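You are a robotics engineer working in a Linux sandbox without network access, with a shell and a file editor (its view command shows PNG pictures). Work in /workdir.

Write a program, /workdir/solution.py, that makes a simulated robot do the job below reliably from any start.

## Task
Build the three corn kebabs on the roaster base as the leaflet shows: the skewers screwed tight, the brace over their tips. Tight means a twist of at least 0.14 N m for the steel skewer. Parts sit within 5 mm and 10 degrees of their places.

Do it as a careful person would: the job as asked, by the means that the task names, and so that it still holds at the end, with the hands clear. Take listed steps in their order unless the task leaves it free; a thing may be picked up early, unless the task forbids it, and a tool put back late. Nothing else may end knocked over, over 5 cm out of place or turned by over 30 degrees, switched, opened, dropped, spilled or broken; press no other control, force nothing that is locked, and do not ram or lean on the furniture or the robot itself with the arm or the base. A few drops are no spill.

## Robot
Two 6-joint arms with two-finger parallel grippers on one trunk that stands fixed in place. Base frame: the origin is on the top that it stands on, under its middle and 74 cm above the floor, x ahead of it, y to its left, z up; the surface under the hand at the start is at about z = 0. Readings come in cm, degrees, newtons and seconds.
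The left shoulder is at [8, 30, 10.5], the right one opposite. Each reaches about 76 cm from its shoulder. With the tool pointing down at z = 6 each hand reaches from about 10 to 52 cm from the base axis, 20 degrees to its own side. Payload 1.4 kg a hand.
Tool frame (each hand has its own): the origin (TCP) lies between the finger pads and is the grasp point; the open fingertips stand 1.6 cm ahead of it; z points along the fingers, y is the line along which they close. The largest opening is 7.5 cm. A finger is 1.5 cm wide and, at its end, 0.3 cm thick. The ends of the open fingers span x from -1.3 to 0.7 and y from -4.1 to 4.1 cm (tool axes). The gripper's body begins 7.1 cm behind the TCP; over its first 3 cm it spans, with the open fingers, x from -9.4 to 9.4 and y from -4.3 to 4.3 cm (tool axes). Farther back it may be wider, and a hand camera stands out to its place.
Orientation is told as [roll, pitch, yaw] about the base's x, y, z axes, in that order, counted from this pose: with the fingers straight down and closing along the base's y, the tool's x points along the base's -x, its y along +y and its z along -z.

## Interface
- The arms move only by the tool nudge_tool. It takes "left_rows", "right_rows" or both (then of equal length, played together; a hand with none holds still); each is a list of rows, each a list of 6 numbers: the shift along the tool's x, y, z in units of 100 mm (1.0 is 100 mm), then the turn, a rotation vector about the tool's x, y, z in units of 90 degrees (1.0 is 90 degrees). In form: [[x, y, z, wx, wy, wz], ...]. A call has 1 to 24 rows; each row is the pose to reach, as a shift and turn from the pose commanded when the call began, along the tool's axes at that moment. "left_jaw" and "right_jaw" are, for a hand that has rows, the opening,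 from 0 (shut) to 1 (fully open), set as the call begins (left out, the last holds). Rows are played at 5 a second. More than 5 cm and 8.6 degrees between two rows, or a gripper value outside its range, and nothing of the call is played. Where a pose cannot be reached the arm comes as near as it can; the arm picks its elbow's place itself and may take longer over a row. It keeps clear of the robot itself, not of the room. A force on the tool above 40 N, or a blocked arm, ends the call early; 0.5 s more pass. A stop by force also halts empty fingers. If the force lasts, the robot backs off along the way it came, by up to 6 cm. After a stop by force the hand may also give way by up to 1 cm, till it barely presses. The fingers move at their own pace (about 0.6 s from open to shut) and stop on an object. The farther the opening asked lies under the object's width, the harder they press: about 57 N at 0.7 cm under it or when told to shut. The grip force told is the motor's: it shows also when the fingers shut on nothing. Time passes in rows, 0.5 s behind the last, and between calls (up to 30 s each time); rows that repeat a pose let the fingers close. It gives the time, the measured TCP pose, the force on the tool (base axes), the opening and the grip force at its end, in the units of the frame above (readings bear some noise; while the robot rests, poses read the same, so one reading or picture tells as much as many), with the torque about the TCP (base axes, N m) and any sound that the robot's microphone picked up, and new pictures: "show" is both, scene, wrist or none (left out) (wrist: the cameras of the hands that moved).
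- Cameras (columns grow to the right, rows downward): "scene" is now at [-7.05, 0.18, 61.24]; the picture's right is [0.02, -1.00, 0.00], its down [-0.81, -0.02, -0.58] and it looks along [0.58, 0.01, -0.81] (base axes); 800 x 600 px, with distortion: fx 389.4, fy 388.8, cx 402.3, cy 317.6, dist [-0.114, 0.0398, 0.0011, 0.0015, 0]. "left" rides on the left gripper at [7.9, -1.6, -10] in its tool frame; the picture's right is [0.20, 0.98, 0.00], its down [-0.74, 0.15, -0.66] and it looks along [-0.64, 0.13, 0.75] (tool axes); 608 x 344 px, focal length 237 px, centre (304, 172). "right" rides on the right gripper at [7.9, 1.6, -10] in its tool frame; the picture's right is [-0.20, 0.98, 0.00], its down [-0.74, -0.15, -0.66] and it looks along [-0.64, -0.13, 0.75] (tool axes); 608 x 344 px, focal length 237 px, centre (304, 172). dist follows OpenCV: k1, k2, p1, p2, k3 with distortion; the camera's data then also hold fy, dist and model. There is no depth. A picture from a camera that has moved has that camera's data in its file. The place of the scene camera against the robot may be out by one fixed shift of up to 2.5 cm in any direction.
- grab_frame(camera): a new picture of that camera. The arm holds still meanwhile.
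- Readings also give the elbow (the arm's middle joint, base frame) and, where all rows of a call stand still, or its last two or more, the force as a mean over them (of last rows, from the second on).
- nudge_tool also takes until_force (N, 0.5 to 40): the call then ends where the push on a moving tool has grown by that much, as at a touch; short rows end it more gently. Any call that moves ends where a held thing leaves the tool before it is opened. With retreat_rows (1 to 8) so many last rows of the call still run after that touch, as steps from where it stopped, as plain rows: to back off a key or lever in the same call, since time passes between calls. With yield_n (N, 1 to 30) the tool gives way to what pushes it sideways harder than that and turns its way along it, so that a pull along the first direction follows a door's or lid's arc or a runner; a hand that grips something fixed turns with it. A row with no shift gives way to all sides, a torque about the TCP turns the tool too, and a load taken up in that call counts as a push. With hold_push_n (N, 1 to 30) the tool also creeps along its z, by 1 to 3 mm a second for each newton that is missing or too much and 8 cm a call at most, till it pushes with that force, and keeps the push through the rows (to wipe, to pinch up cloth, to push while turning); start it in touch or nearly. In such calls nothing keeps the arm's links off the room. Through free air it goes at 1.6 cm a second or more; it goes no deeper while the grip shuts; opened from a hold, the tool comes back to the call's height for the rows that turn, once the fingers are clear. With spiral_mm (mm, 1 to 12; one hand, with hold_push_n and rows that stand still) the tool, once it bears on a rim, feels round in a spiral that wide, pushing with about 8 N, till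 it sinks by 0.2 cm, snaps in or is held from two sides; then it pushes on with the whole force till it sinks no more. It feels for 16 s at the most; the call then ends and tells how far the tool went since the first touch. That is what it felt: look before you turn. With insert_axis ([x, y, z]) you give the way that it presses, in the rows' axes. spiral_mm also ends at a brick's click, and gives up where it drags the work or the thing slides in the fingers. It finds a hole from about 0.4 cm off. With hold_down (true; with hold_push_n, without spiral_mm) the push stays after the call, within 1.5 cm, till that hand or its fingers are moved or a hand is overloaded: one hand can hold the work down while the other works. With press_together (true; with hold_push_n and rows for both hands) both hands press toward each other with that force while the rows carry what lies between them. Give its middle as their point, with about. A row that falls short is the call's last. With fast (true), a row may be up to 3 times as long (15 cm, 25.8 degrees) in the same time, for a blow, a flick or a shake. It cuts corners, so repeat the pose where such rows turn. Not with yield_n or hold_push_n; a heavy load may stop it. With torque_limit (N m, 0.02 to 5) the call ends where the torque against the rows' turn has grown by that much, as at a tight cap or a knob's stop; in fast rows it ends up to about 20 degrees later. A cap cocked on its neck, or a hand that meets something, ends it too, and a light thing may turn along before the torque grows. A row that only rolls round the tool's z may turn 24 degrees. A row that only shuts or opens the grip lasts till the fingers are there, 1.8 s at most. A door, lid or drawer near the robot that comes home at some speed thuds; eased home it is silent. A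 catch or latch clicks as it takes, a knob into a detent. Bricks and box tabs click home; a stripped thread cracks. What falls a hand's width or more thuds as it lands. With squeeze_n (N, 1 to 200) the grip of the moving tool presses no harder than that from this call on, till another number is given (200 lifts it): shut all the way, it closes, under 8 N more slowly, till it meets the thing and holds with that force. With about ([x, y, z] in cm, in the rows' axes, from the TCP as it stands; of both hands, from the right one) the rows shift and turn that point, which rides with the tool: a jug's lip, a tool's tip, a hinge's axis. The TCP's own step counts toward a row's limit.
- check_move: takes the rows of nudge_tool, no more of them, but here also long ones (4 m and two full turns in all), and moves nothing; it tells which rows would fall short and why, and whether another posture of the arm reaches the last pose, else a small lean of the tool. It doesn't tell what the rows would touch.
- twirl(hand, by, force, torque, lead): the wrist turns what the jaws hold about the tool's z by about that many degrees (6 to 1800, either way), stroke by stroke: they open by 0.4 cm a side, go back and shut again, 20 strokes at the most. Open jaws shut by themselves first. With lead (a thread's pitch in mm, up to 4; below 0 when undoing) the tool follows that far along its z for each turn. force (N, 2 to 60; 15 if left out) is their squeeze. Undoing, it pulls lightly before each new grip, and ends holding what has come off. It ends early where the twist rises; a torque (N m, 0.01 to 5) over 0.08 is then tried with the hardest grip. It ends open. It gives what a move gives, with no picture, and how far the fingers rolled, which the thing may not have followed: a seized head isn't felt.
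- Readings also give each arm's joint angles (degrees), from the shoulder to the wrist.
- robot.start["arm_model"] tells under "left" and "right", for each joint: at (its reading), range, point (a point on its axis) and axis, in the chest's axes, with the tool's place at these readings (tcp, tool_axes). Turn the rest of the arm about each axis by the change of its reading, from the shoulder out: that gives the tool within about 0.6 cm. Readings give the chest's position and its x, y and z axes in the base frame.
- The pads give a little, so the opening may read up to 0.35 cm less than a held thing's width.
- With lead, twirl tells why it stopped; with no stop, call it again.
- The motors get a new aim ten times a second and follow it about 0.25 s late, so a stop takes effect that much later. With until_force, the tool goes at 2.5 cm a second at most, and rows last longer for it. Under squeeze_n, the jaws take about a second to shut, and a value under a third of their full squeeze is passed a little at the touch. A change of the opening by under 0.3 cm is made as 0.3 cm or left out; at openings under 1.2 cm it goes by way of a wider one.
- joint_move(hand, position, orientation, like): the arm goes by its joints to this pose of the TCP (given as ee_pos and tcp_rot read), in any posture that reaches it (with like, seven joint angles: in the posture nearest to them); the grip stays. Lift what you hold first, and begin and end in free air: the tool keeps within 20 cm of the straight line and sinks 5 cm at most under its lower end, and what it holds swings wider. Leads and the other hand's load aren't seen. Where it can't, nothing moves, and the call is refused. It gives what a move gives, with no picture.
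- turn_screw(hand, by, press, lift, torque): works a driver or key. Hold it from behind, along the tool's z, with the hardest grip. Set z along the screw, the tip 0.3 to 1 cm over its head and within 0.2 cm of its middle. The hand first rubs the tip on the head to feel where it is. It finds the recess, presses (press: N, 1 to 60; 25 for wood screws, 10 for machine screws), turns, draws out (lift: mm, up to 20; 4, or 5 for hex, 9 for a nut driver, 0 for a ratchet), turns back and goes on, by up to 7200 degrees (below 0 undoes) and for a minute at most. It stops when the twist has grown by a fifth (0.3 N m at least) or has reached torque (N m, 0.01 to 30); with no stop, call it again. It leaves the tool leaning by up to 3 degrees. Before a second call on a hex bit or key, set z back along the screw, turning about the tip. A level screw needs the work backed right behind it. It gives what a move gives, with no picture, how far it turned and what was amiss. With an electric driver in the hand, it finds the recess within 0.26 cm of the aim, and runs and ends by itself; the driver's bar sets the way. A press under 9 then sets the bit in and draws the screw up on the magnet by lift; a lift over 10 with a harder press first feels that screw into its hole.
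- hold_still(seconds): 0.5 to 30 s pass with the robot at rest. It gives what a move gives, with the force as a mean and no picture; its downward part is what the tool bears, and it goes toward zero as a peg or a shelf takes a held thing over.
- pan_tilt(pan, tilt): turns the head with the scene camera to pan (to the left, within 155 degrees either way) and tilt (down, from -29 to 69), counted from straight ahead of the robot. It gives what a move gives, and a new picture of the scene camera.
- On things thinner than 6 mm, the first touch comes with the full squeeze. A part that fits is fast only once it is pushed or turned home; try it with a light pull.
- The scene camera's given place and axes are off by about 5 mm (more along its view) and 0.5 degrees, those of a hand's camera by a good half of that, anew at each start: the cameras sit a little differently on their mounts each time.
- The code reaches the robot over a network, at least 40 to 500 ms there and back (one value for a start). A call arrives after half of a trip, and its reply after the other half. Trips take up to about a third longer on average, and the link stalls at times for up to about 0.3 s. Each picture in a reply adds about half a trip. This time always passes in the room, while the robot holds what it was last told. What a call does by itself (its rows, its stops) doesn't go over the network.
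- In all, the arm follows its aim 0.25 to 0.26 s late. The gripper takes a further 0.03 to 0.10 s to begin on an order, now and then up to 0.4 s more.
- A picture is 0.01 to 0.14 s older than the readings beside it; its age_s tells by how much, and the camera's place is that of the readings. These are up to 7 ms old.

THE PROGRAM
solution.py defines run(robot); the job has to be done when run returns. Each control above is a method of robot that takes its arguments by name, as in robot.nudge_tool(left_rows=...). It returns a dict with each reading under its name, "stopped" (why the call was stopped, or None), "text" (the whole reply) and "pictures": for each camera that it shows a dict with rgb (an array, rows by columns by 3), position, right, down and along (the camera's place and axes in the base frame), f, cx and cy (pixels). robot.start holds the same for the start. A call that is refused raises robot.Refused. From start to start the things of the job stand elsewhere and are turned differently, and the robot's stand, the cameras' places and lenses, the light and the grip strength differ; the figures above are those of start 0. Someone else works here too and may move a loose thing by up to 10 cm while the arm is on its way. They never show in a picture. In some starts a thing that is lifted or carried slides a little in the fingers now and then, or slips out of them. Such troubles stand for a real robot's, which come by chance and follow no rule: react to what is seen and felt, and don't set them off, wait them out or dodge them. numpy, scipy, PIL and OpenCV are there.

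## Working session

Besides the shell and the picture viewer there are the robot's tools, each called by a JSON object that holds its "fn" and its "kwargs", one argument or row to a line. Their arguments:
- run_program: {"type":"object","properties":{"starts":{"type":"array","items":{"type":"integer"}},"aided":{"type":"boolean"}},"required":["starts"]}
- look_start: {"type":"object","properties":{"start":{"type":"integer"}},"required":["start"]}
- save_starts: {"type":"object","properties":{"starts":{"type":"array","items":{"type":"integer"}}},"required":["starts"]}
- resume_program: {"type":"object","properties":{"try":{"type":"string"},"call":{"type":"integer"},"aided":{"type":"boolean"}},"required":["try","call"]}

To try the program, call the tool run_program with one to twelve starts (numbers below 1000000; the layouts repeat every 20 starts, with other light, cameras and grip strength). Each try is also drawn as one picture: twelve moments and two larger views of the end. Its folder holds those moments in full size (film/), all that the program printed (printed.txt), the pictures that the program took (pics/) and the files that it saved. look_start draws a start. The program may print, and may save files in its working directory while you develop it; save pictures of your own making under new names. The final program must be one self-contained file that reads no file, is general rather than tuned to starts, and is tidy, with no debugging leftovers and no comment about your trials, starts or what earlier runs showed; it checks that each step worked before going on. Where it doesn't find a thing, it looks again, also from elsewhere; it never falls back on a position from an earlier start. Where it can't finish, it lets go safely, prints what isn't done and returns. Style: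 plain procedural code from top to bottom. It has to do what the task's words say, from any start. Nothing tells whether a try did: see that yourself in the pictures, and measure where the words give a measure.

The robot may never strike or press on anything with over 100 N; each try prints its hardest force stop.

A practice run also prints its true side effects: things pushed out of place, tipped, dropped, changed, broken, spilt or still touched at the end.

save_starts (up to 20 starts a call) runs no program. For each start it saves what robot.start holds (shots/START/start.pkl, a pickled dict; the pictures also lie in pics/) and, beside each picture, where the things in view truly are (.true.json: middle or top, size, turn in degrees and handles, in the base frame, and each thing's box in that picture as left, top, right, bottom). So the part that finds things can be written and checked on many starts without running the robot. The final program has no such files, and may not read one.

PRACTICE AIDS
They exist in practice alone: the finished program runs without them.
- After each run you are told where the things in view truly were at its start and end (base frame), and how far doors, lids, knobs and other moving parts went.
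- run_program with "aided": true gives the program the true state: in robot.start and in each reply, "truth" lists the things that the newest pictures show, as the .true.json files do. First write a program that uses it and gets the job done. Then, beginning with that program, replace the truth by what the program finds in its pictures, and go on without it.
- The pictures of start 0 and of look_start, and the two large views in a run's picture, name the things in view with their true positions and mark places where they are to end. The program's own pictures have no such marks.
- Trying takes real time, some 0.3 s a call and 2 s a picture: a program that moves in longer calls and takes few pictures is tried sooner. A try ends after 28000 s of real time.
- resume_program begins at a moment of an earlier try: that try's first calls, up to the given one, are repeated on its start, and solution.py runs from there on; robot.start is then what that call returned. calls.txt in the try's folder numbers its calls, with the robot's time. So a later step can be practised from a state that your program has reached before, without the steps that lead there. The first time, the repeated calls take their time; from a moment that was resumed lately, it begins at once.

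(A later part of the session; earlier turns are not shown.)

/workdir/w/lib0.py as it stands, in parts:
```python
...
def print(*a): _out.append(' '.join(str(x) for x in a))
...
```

View /workdir/w/o.png

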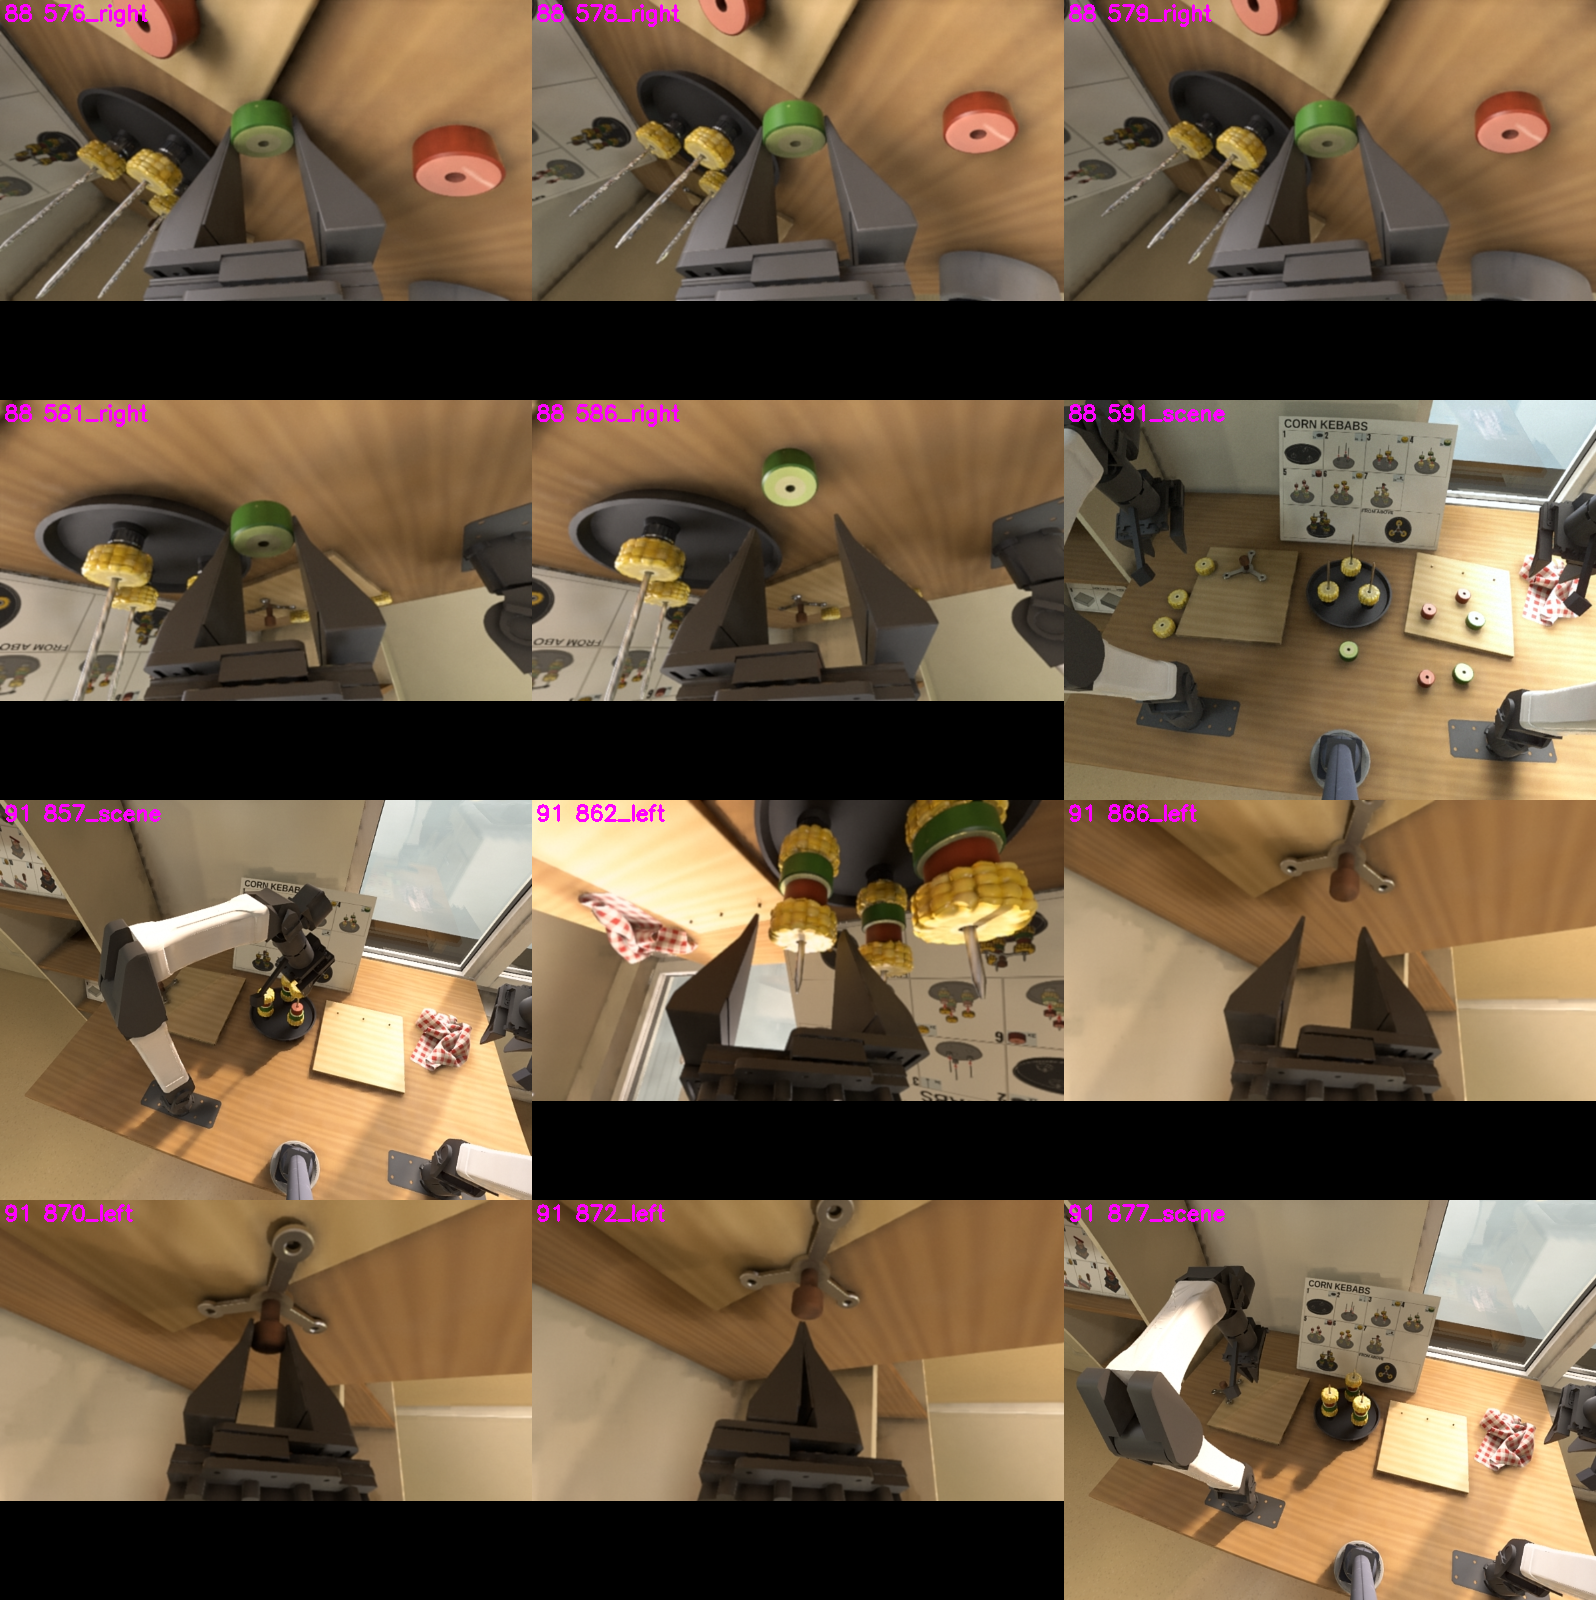

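```bash
cd /workdir && grep -n "^def " solution.py | sed -n '60,140p'; grep -n "set_down\|put_down\|relay\|hand_over" solution.py | head -20; sed -n '520,548p' runs/033_start88/calls.txt
```

```text
633:def anchor(hand):
642:def grip(hand, width, squeeze=200, rows=4):
647:def look(name):
652:def begin(robot):
677:def axes_of(x):
681:def axis_of(x):
686:def lies(x):
690:def place_along(point, axis):
694:def place_of(point, axes):
699:def arc(radius, first=-180, last=165, count=24):
703:def facing(x, height, eye):
709:def cylinder(foot, axis, radius, height, eye, bevel=0.0):
714:def rod_shape(x, view, low=NUT_HEIGHT + 1.2):
721:def skewer_shape(x, view):
727:def studs(x):
731:def stack_top(stack):
735:def seat(kind, k, below):
741:def built():
746:def base_shape(x, view):
759:def round_shape(kind):
776:def brace_shape(x, view):
787:def on_table(points):
791:def dark_dots(view):
809:def hole_places(views):
823:def peaks(points, scores, apart, least, most):
832:def best_turn(views, pivot, curves, turns):
840:def has_colour(kind, rgb):
849:def colour_places(views, kind):
860:def coloured(kind, views, curves):
869:def colour_contrast(views, kind, x):
880:def part_at(views, kind, x):
891:def middle(part):
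895:def underside(part):
901:def level(part):
908:def add_best(parts, guesses, least=1.0):
917:def find_rounds(views, holes, parts):
938:def find_brace(views, holes, parts):
950:def find_skewers(views, parts):
965:def find_tipped(views, parts):
975:def thin_lines(view):
982:def low_lines(views):
1009:def find_fallen(views, parts):
1024:def wanted(kind):
1029:def missing(parts, kind, merit):
1034:def find_parts(views):
1049:def find_base(views):
1067:def find_leaflet(views):
1090:def find_board(views, side):
1111:def side_walls():
1117:def map_parts(views):
1125:def map_table(views):
1140:def balls(points, radius):
1161:def balls_of(part):
1166:def base_balls():
1172:def obstacles(hand, *without):
1183:def above_ground(points):
1194:def ball_gap(some, others):
1198:def hull_gap(hull, points, radii):
1202:def clearance(hand, q, width, room, load=NOTHING):
1224:def off_body(hand, q):
1230:def allowed(hand, path):
1241:def allowed_loosely(hand, path):
1247:def between(start, end):
1252:def distance(start, end):
1256:def sprout(hand, tree, target):
1270:def route(hand, start, end, width, load):
1308:def load_of(part):
1316:def travel(hand, end, width=None):
1335:def rest(hand):
1351:def stance(hand, swing, reach, height, yaw, pitch):
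1357:def rise(hand, by, step):
1376:def survey():
1392:def survey_again():
1418:def grasp_at(height, pitch, spin=0.0):
1423:def grasp_heights(kind, pitch):
1436:def girth(kind, grasp):
1441:def posture(hand, point, axes, grasp):
1446:def ease(q):
1451:def way_in(hand, q, width, room):
1463:def picks(hand, part, pitch):
1489:def plan_mount(hand, kind, grasp, site, ahead=False):
1565:def plan_relay(part, site, pitches=None, onward=plan_direct):
1588:        return plan_relay(part, site, (90, -90, -75, 75, 105, -105, -120, 120, -135), plan_relay)
1596:    yield from filter(None, (plan_relay(part, site) or plan_rescue(part, site) for part in parts))
1905:def put_down(hand, x):
1936:        put_down(pick.hand, x)
1991:            put_down(hand, x)
520 865.2 s grab_frame
521 868.0 s nudge_tool
522 868.1 s grab_frame
523 871.5 s nudge_tool
524 872.9 s nudge_tool
525 873.0 s grab_frame
526 875.0 s nudge_tool
527 876.7 s nudge_tool
528 879.8 s nudge_tool
529 880.6 s joint_move
530 885.2 s nudge_tool
531 885.2 s grab_frame
532 886.9 s nudge_tool
533 888.0 s nudge_tool
534 891.4 s nudge_tool
535 891.5 s grab_frame
536 893.3 s nudge_tool
537 893.4 s grab_frame
538 893.7 s grab_frame
539 896.6 s nudge_tool
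540 896.6 s grab_frame
541 898.5 s nudge_tool
542 899.8 s nudge_tool
543 901.2 s nudge_tool
544 902.8 s nudge_tool
545 902.8 s grab_frame
546 903.0 s check_move
547 904.8 s nudge_tool
548 907.2 s nudge_tool
```

```bash
cd /workdir && cat > w/t91.py <<'E'
import glob,os,sys,re,cv2,numpy as np
rows=[]
for K in '99 100 106 109 110 127'.split():
    fs=sorted((int(os.path.basename(f).split('_')[0]),os.path.basename(f).split('_')[1][0],f) for f in glob.glob(f'/workdir/runs/033_start{K}/pics/*.png'))[38:]
    s=''.join(c for n,c,f in fs)
    for m in re.finditer(r'l{9,}|r{9,}',s):
        seg=fs[m.start():m.end()]
        print(K,m.group(0)[0],len(seg),[n for n,c,f in seg])
E
python3 w/t91.py
```

```text
99 r 9 [86, 92, 94, 96, 98, 101, 103, 105, 106]
99 r 13 [116, 118, 208, 215, 217, 219, 221, 223, 226, 228, 230, 232, 233]
99 r 14 [267, 269, 341, 348, 350, 352, 354, 356, 358, 360, 362, 364, 366, 367]
99 l 11 [959, 963, 1022, 1027, 1029, 1045, 1051, 1055, 1059, 1061, 1072]
100 r 10 [88, 95, 97, 100, 102, 104, 106, 109, 111, 112]
100 r 23 [120, 122, 214, 220, 222, 224, 226, 228, 230, 232, 235, 237, 239, 241, 243, 245, 247, 249, 251, 254, 256, 258, 259]
100 r 14 [267, 269, 336, 340, 342, 344, 346, 348, 350, 352, 355, 357, 359, 360]
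100 r 11 [705, 708, 809, 813, 815, 818, 824, 843, 847, 849, 858]
100 l 11 [925, 928, 946, 952, 954, 982, 988, 1003, 1009, 1011, 1019]
106 l 11 [85, 89, 92, 95, 97, 100, 102, 104, 106, 108, 109]
106 r 11 [207, 214, 216, 218, 220, 222, 224, 226, 228, 230, 231]
106 r 12 [253, 255, 326, 333, 335, 337, 340, 342, 344, 346, 348, 349]
106 l 11 [845, 848, 911, 915, 917, 945, 951, 966, 971, 973, 980]
109 r 9 [86, 93, 95, 97, 100, 102, 104, 106, 107]
109 r 14 [127, 129, 266, 271, 273, 275, 277, 280, 282, 284, 286, 288, 290, 291]
109 r 13 [310, 312, 402, 408, 410, 412, 414, 416, 418, 420, 422, 424, 425]
109 l 11 [940, 943, 999, 1003, 1005, 1026, 1031, 1034, 1040, 1042, 1051]
110 r 10 [89, 94, 96, 98, 100, 103, 105, 107, 109, 110]
110 r 14 [128, 130, 219, 224, 226, 228, 231, 233, 235, 237, 239, 241, 243, 244]
110 r 12 [254, 256, 327, 333, 335, 337, 340, 342, 344, 346, 348, 349]
127 r 13 [112, 114, 196, 201, 203, 205, 207, 209, 212, 214, 216, 218, 219]
127 r 13 [237, 239, 331, 336, 338, 340, 342, 344, 347, 349, 351, 353, 354]
```

```bash
cd /workdir && sed -n '1800,2056p' solution.py
```

```text
    x = sight(look(hand), part.kind, pick.x)
    S.failed.append(pick.q)
    if x is None:
        raise Trouble(f"the {part.kind} is not where it was")
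    axes = axes_of(np.r_[pick.x[:5], x[5]])
    point = x[:3] + axes @ pick.grasp[0]
    stopped = move(hand, point + 0.7 * unit(goal(hand)[0] - point), axes @ pick.grasp[1], step=1.2)
    stopped = stopped or move(hand, point, step=1)
    if stopped or norm(pose(hand)[0] - point) > 0.9:
        raise Trouble(f"the {hand} hand is held up on its way to the {part.kind}")
    settle(hand, 0.13)
    width, part.girth = grip(hand, 0, SQUEEZE[part.kind], 8), girth(part.kind, pick.grasp)
    if not max(part.girth - 0.6, 0.15) < width < part.girth + 0.4:
        raise Trouble(f"the fingers have not got the {part.kind}")
    S.failed.pop()
    S.held[hand], S.loose = part, [other for other in S.loose if other is not part]
    across = pose(hand)[1][:, 1]
    centring = across * (across @ (pose(hand)[0] - point))
    part.slip, part.gripped = np.zeros(6), grasp_on(hand, x + np.r_[centring, 0, 0, 0])
    lift_clear(hand)


def line_up(hand, k, aim):
    """Brings the held part to just over its site, off by the aim; gives the site's top.
    A nut that touches its stud slides outward as the wrist gives way, so it starts a little inward."""
    inward = 0.2 * (S.held[hand].kind == "skewer")
    hover = about(2, bearing(pose(hand)[1][:, 2])) @ [aim[0] - inward, aim[1], LOW_HOVER]
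    for count in range(4):
        x, top, yaw = see_site(hand, k)
        axes = about(2, x[5] + (wrap(yaw - x[5], 120) if S.held[hand].kind == "brace" else 0))
        miss = x[:3] - top - hover
        if count and norm(miss * [1, 1, 0.4]) < 0.15 and norm(turn_of(axes.T @ axes_of(x))) < 1.5:
            break
        if miss[2] < -0.2 or miss[2] < 0.6 and norm(miss[:2]) > 0.6:
            move(hand, goal(hand)[0] + (HOVER - LOW_HOVER - miss[2]) * UP, step=1)
        bring(hand, top + hover, axes, step=0.8)
        offset, tool = S.held[hand].grasp
        settle(hand, 0.1, -tool.T @ offset)
    return top


def depth(hand, top):
    return top[2] - held_place(hand, S.held[hand].slip)[2]


def has_sunk(hand, top):
    """Whether the held part has gone onto its site, by the readings and by a picture."""
    if depth(hand, top) < 0.55:
        return False
    miss = see_held(hand, look(hand))[:3] - top
    return miss[2] < -0.5 and norm(miss[:2]) < 0.7


def feel_in(hand, top):
    """Presses the held part lightly on its site; if it only begins to go on, it is moved round in growing circles."""
    move(hand, goal(hand)[0] - (LOW_HOVER + PRESS) * UP, step=0.4)
    (centre, axes), radii = goal(hand), (0.05, 0.17, 0.27, 0.35)
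    if has_sunk(hand, top):
        return True
    for inner, outer in zip(radii, radii[1:]) if depth(hand, top) > 0.2 else ():
        points = centre + np.linspace(inner, outer, 17)[:, None] * arc(1, 0, 360, 17)
        follow(hand, [joints_for(hand, point, axes) for point in points], step=0.22)
        if has_sunk(hand, top):
            move(hand, centre, step=0.3)
            return True
    move(hand, centre + (PRESS + HOVER) * UP, step=0.8)
    return False


def let_go(hand):
    grip(hand, S.held[hand].girth + 1.2, rows=3)
    S.held[hand] = None


def leave(hand):
    """Draws the open hand away."""
    way_out = way_in(hand, S.goal[hand], opening(hand), obstacles(hand))
    if way_out is None:
        rise(hand, 5, 1.2)
    else:
        move(hand, *true_pose(hand, way_out), step=1.5)


def mount(hand, k):
    """Puts the held part on at stud k."""
    part = S.held[hand]
    site = site_for(part.kind, k)
    plan = plan_mount(hand, part.kind, part.grasp, site)
    if plan is None:
        raise Trouble(f"the {part.kind} cannot be put on as it is held")
    hovers = [posture(hand, site.top + height * UP, plan.axes, part.grasp) for height in (3, 2.2, HOVER)]
    travel(hand, next(q for q in hovers if joint_room(q) > 2))
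    if not any(feel_in(hand, line_up(hand, k, aim)) for aim in AIMS):
        raise Trouble(f"the {part.kind} does not go on")
    if part.kind != "skewer":
        move(hand, goal(hand)[0] - (site.top[2] - PRESS - plan.low) * UP, step=0.8)
    x = seat(part.kind, k, S.stacks[k]) + np.r_[0.25 * (part.kind == "skewer") * UP, 0, 0, 0]
    S.stacks[k] = S.stacks[k] + [part.kind]
    let_go(hand)
    seen = sight(look(hand), part.kind, x) is not None
    leave(hand)
    if not seen and sight(look(hand), part.kind, x) is None:
        raise Trouble(f"the {part.kind} is not seen in its place")


def put_down(hand, x):
    part = S.held[hand]
    travel(hand, posture(hand, x[:3] + 4 * UP, axes_of(x), part.grasp))
    see_held(hand, look(hand))
    if not can_put(hand, part, part.grasp, x, obstacles(hand), -0.4):
        raise Trouble(f"the {part.kind} has slid in the fingers")
    bring(hand, x[:3] + 0.6 * UP, axes_of(x), step=1.2)
    settle(hand, 0.15)
    bring(hand, x[:3] - 0.1 * UP, axes_of(x), step=0.5)
    part.x = x
    S.loose.append(part)
    let_go(hand)
    leave(hand)
    found = sight(look(hand), part.kind, x, 1.0)
    part.x = x if found is None else found


def fetch(kind, k):
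    """Takes a part of this kind so that it can go on at stud k, if need be by way of a free spot; gives the hand.
    One that has fallen into the dish comes first, before the stacks grow round it."""
    site = site_for(kind, k)
    parts = sorted([part for part in S.loose if part.kind == kind], key=lambda part: norm(part.x[:3] - S.base[:3]))
    for _ in range(3):
        in_dish = [part for part in parts if norm(part.x[:2] - S.base[:2]) < BASE_RADIUS]
        plan = next(plans_for(in_dish, site), None) or next(plans_for(parts, site), None)
        if plan is None:
            break
        pick, x = plan
        take(pick)
        if x is None:
            return pick.hand
        put_down(pick.hand, x)
    raise Trouble(f"no {kind} is found within reach")


# ---------------------------------------------------------------- screwing a skewer tight

def turn_skewer(plan, degrees, squeeze, **options):
    """Turns a skewer clockwise stroke by stroke, by so many degrees or till the twist has stopped two
    strokes in a row; tells whether it has."""
    hand, path, stops = plan.hand, plan.path, 0
    travel(hand, plan.entry, plan.width + PLAY)
    move(hand, *true_pose(hand, path[plan.door]), step=1.2)
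    at = plan.door
    while degrees > 0 and stops < 2:
        follow(hand, path[at::-1])
        settle(hand, 0.12)
        if abs(grip(hand, 0, squeeze, 5) - plan.width) > 0.3:
            raise Trouble("the fingers have not got the skewer")
        stopped = follow(hand, path, **options)
        if stopped and "torque" not in stopped:
            raise Trouble(f"the {hand} hand was stopped in turning the skewer: {stopped}")
        stops, degrees = stops + 1 if stopped else 0, degrees - 5 * (len(path) - 1)
        at = int(np.argmin([norm(q - S.goal[hand]) for q in path]))
        grip(hand, plan.width + PLAY, rows=2)
    follow(hand, path[at:plan.door] + path[at:plan.door:-1] + [path[plan.door]])
    move(hand, *true_pose(hand, plan.entry), step=1.5)
    return stops == 2


def screw(k):
    """Spins the skewer down by its rod, then tightens it by its nut."""
    foot = seat("skewer", k, [])[:3]
    spin = plan_strokes(foot, 11, (0, 15, 30), 2 * ROD, 40)
    tighten = plan_strokes(foot, 1.55, (-22, -30), 2 * NUT_RADIUS - 0.1, 20)
    if spin is None or tighten is None:
        raise Trouble("there is no room for turning the skewer")
    turn_skewer(spin, 1150, 30, step=2)
    if not turn_skewer(tighten, 1300, 40, step=0.5, torque_limit=0.2):
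        raise Trouble("the skewer does not get tight")
    rest(tighten.hand)


# ---------------------------------------------------------------- the job

def clear_hands():
    """Sets down what a hand still holds, and takes both hands to rest."""
    for hand in HANDS:
        part = S.held[hand]
        if holds(hand):
            lift_clear(hand)
            places = (x for above in (0, 0.8) for spot in islice(free_spots(part), 60)
                      for x in plan_put(hand, part, part.grasp, spot + above * UP))
            x = next(places, None)
            if x is None:
                raise Trouble(f"there is no place to set the {part.kind} down")
            put_down(hand, x)
        elif distance(S.goal[hand], stance(hand, *REST)) > 1:
            S.held[hand] = None
            grip(hand, opening(hand) + 1, rows=3)
            leave(hand)
        rest(hand)


def take_stock(kind, k, below):
    """Finds the base and the loose parts anew, and whether the part that was being put on is on."""
    views = survey_again()
    S.stacks[k] = below
    far = find_base(views)
    follow_base(nearest_views(views, (S.base if far is None else far)[:3] + RIM_TOP * UP, 10), far)
    x = seat(kind, k, below)
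    found = part_at(nearest_views(views, x[:3] + UP), kind, x)
    if found.likeness > 0.95 and norm(found.x[:3] - x[:3]) < 0.6:
        S.stacks[k] = below + [kind]
    map_parts(views)


def put_on(kind, k):
    """Puts a part on at stud k; after any trouble it looks over the table and begins again."""
    below = S.stacks[k]
    for attempt in range(8):
        try:
            if attempt:
                clear_hands()
                take_stock(kind, k, below)
            if S.stacks[k] == below:
                mount(fetch(kind, k), k)
            if kind == "skewer":
                screw(k)
            return
        except (Trouble, S.robot.Refused) as trouble:
            last = trouble
    raise Trouble(last)


def learn_table():
    """Calibrates the robot and finds all things, from a second survey if the first one does not do."""
    for _ in range(2):
        views = survey()
        if calibrate(views) and map_table(views):
            return
    raise Trouble("the pictures do not tell where the roaster base is")


def run(robot):
    begin(robot)
    left = list(PARTS)
    try:
        learn_table()
        order = cycle(np.argsort(-np.linalg.norm(studs(S.base) - shoulder("right"), axis=1)))
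        while left:
            put_on(left[0], next(order))
            left.pop(0)
    except (Trouble, robot.Refused) as trouble:
        print(f"Not done, because {trouble}. Still to be put on: {', '.join(left)}.")
    for tries_left in (2, 1, 0):
        try:
            clear_hands()
            return
        except (Trouble, robot.Refused) as trouble:
            if not tries_left:
                print(f"The hands are not back at rest, because {trouble}.")
```

```bash
cd /workdir && cat > w/t92.py <<'E'
import glob,cv2,numpy as np
def pic(K,n):
    f=glob.glob(f'/workdir/runs/033_start{K}/pics/{n:03d}_*.png')[0]
    im=cv2.resize(cv2.imread(f),(266,150)); cv2.putText(im,f'{K} {n}',(2,14),0,.5,(255,0,255),1); return im
R=[(99,[1022,1027,1029,1045,1051,1055]),(100,[809,813,815,818,824,843]),(100,[946,952,954,982,988,1003]),(106,[911,915,917,945,951,966]),(109,[999,1003,1005,1026,1031,1034]),(100,[220,226,235,241,249,258])]
cv2.imwrite('w/o2.png',np.vstack([np.hstack([pic(K,n) for n in ns]) for K,ns in R]))
E
python3 w/t92.py
```

```text
(no output)
```

View /workdir/w/o2.png

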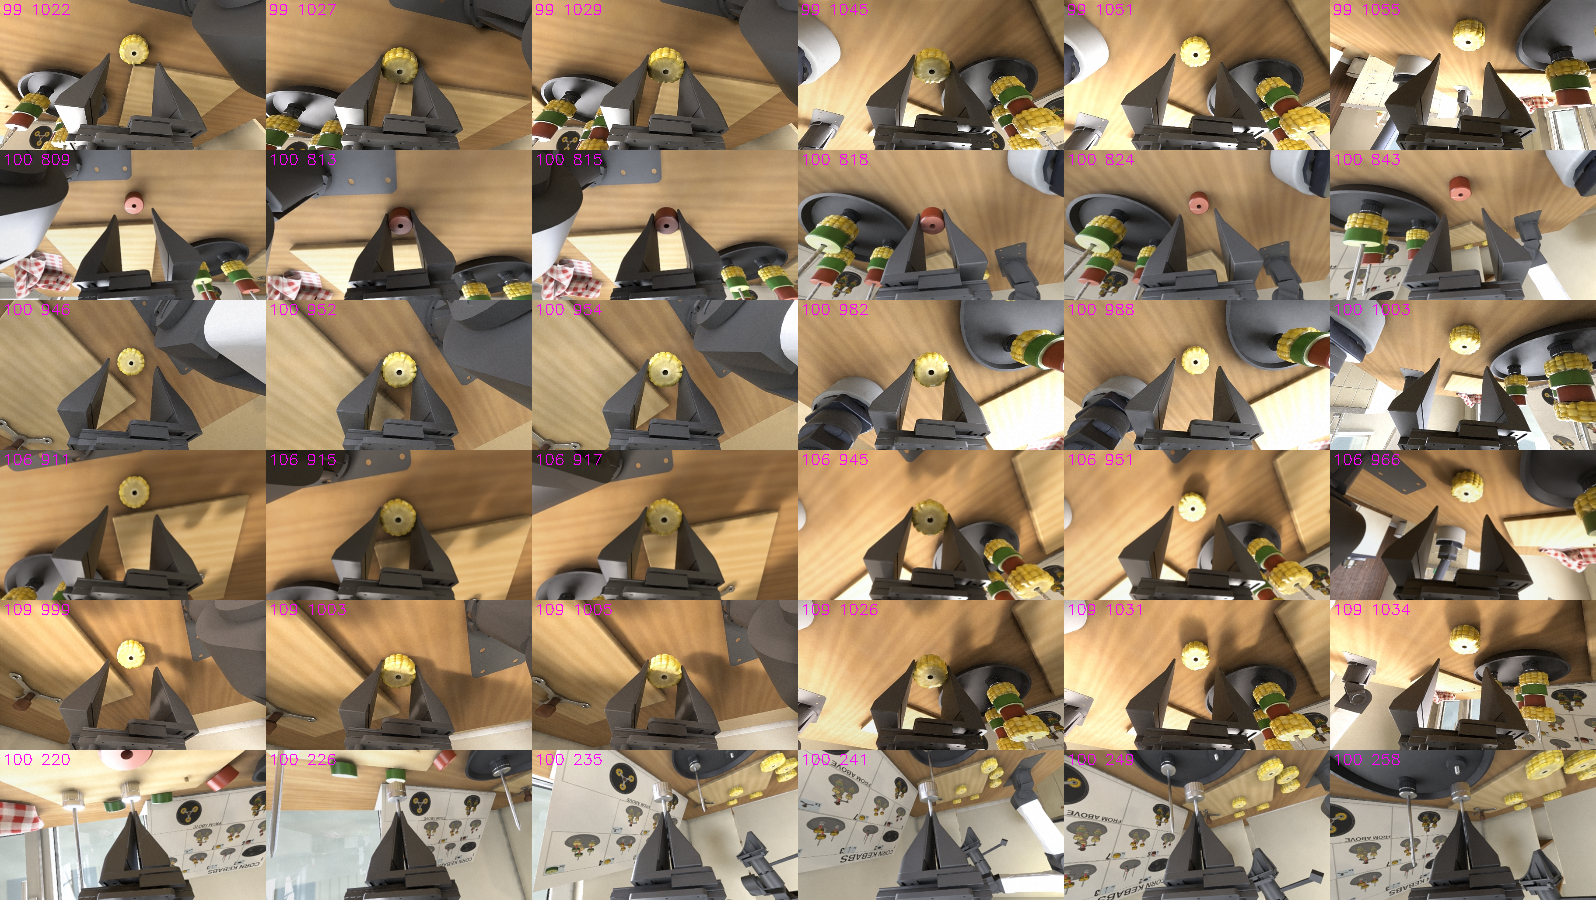

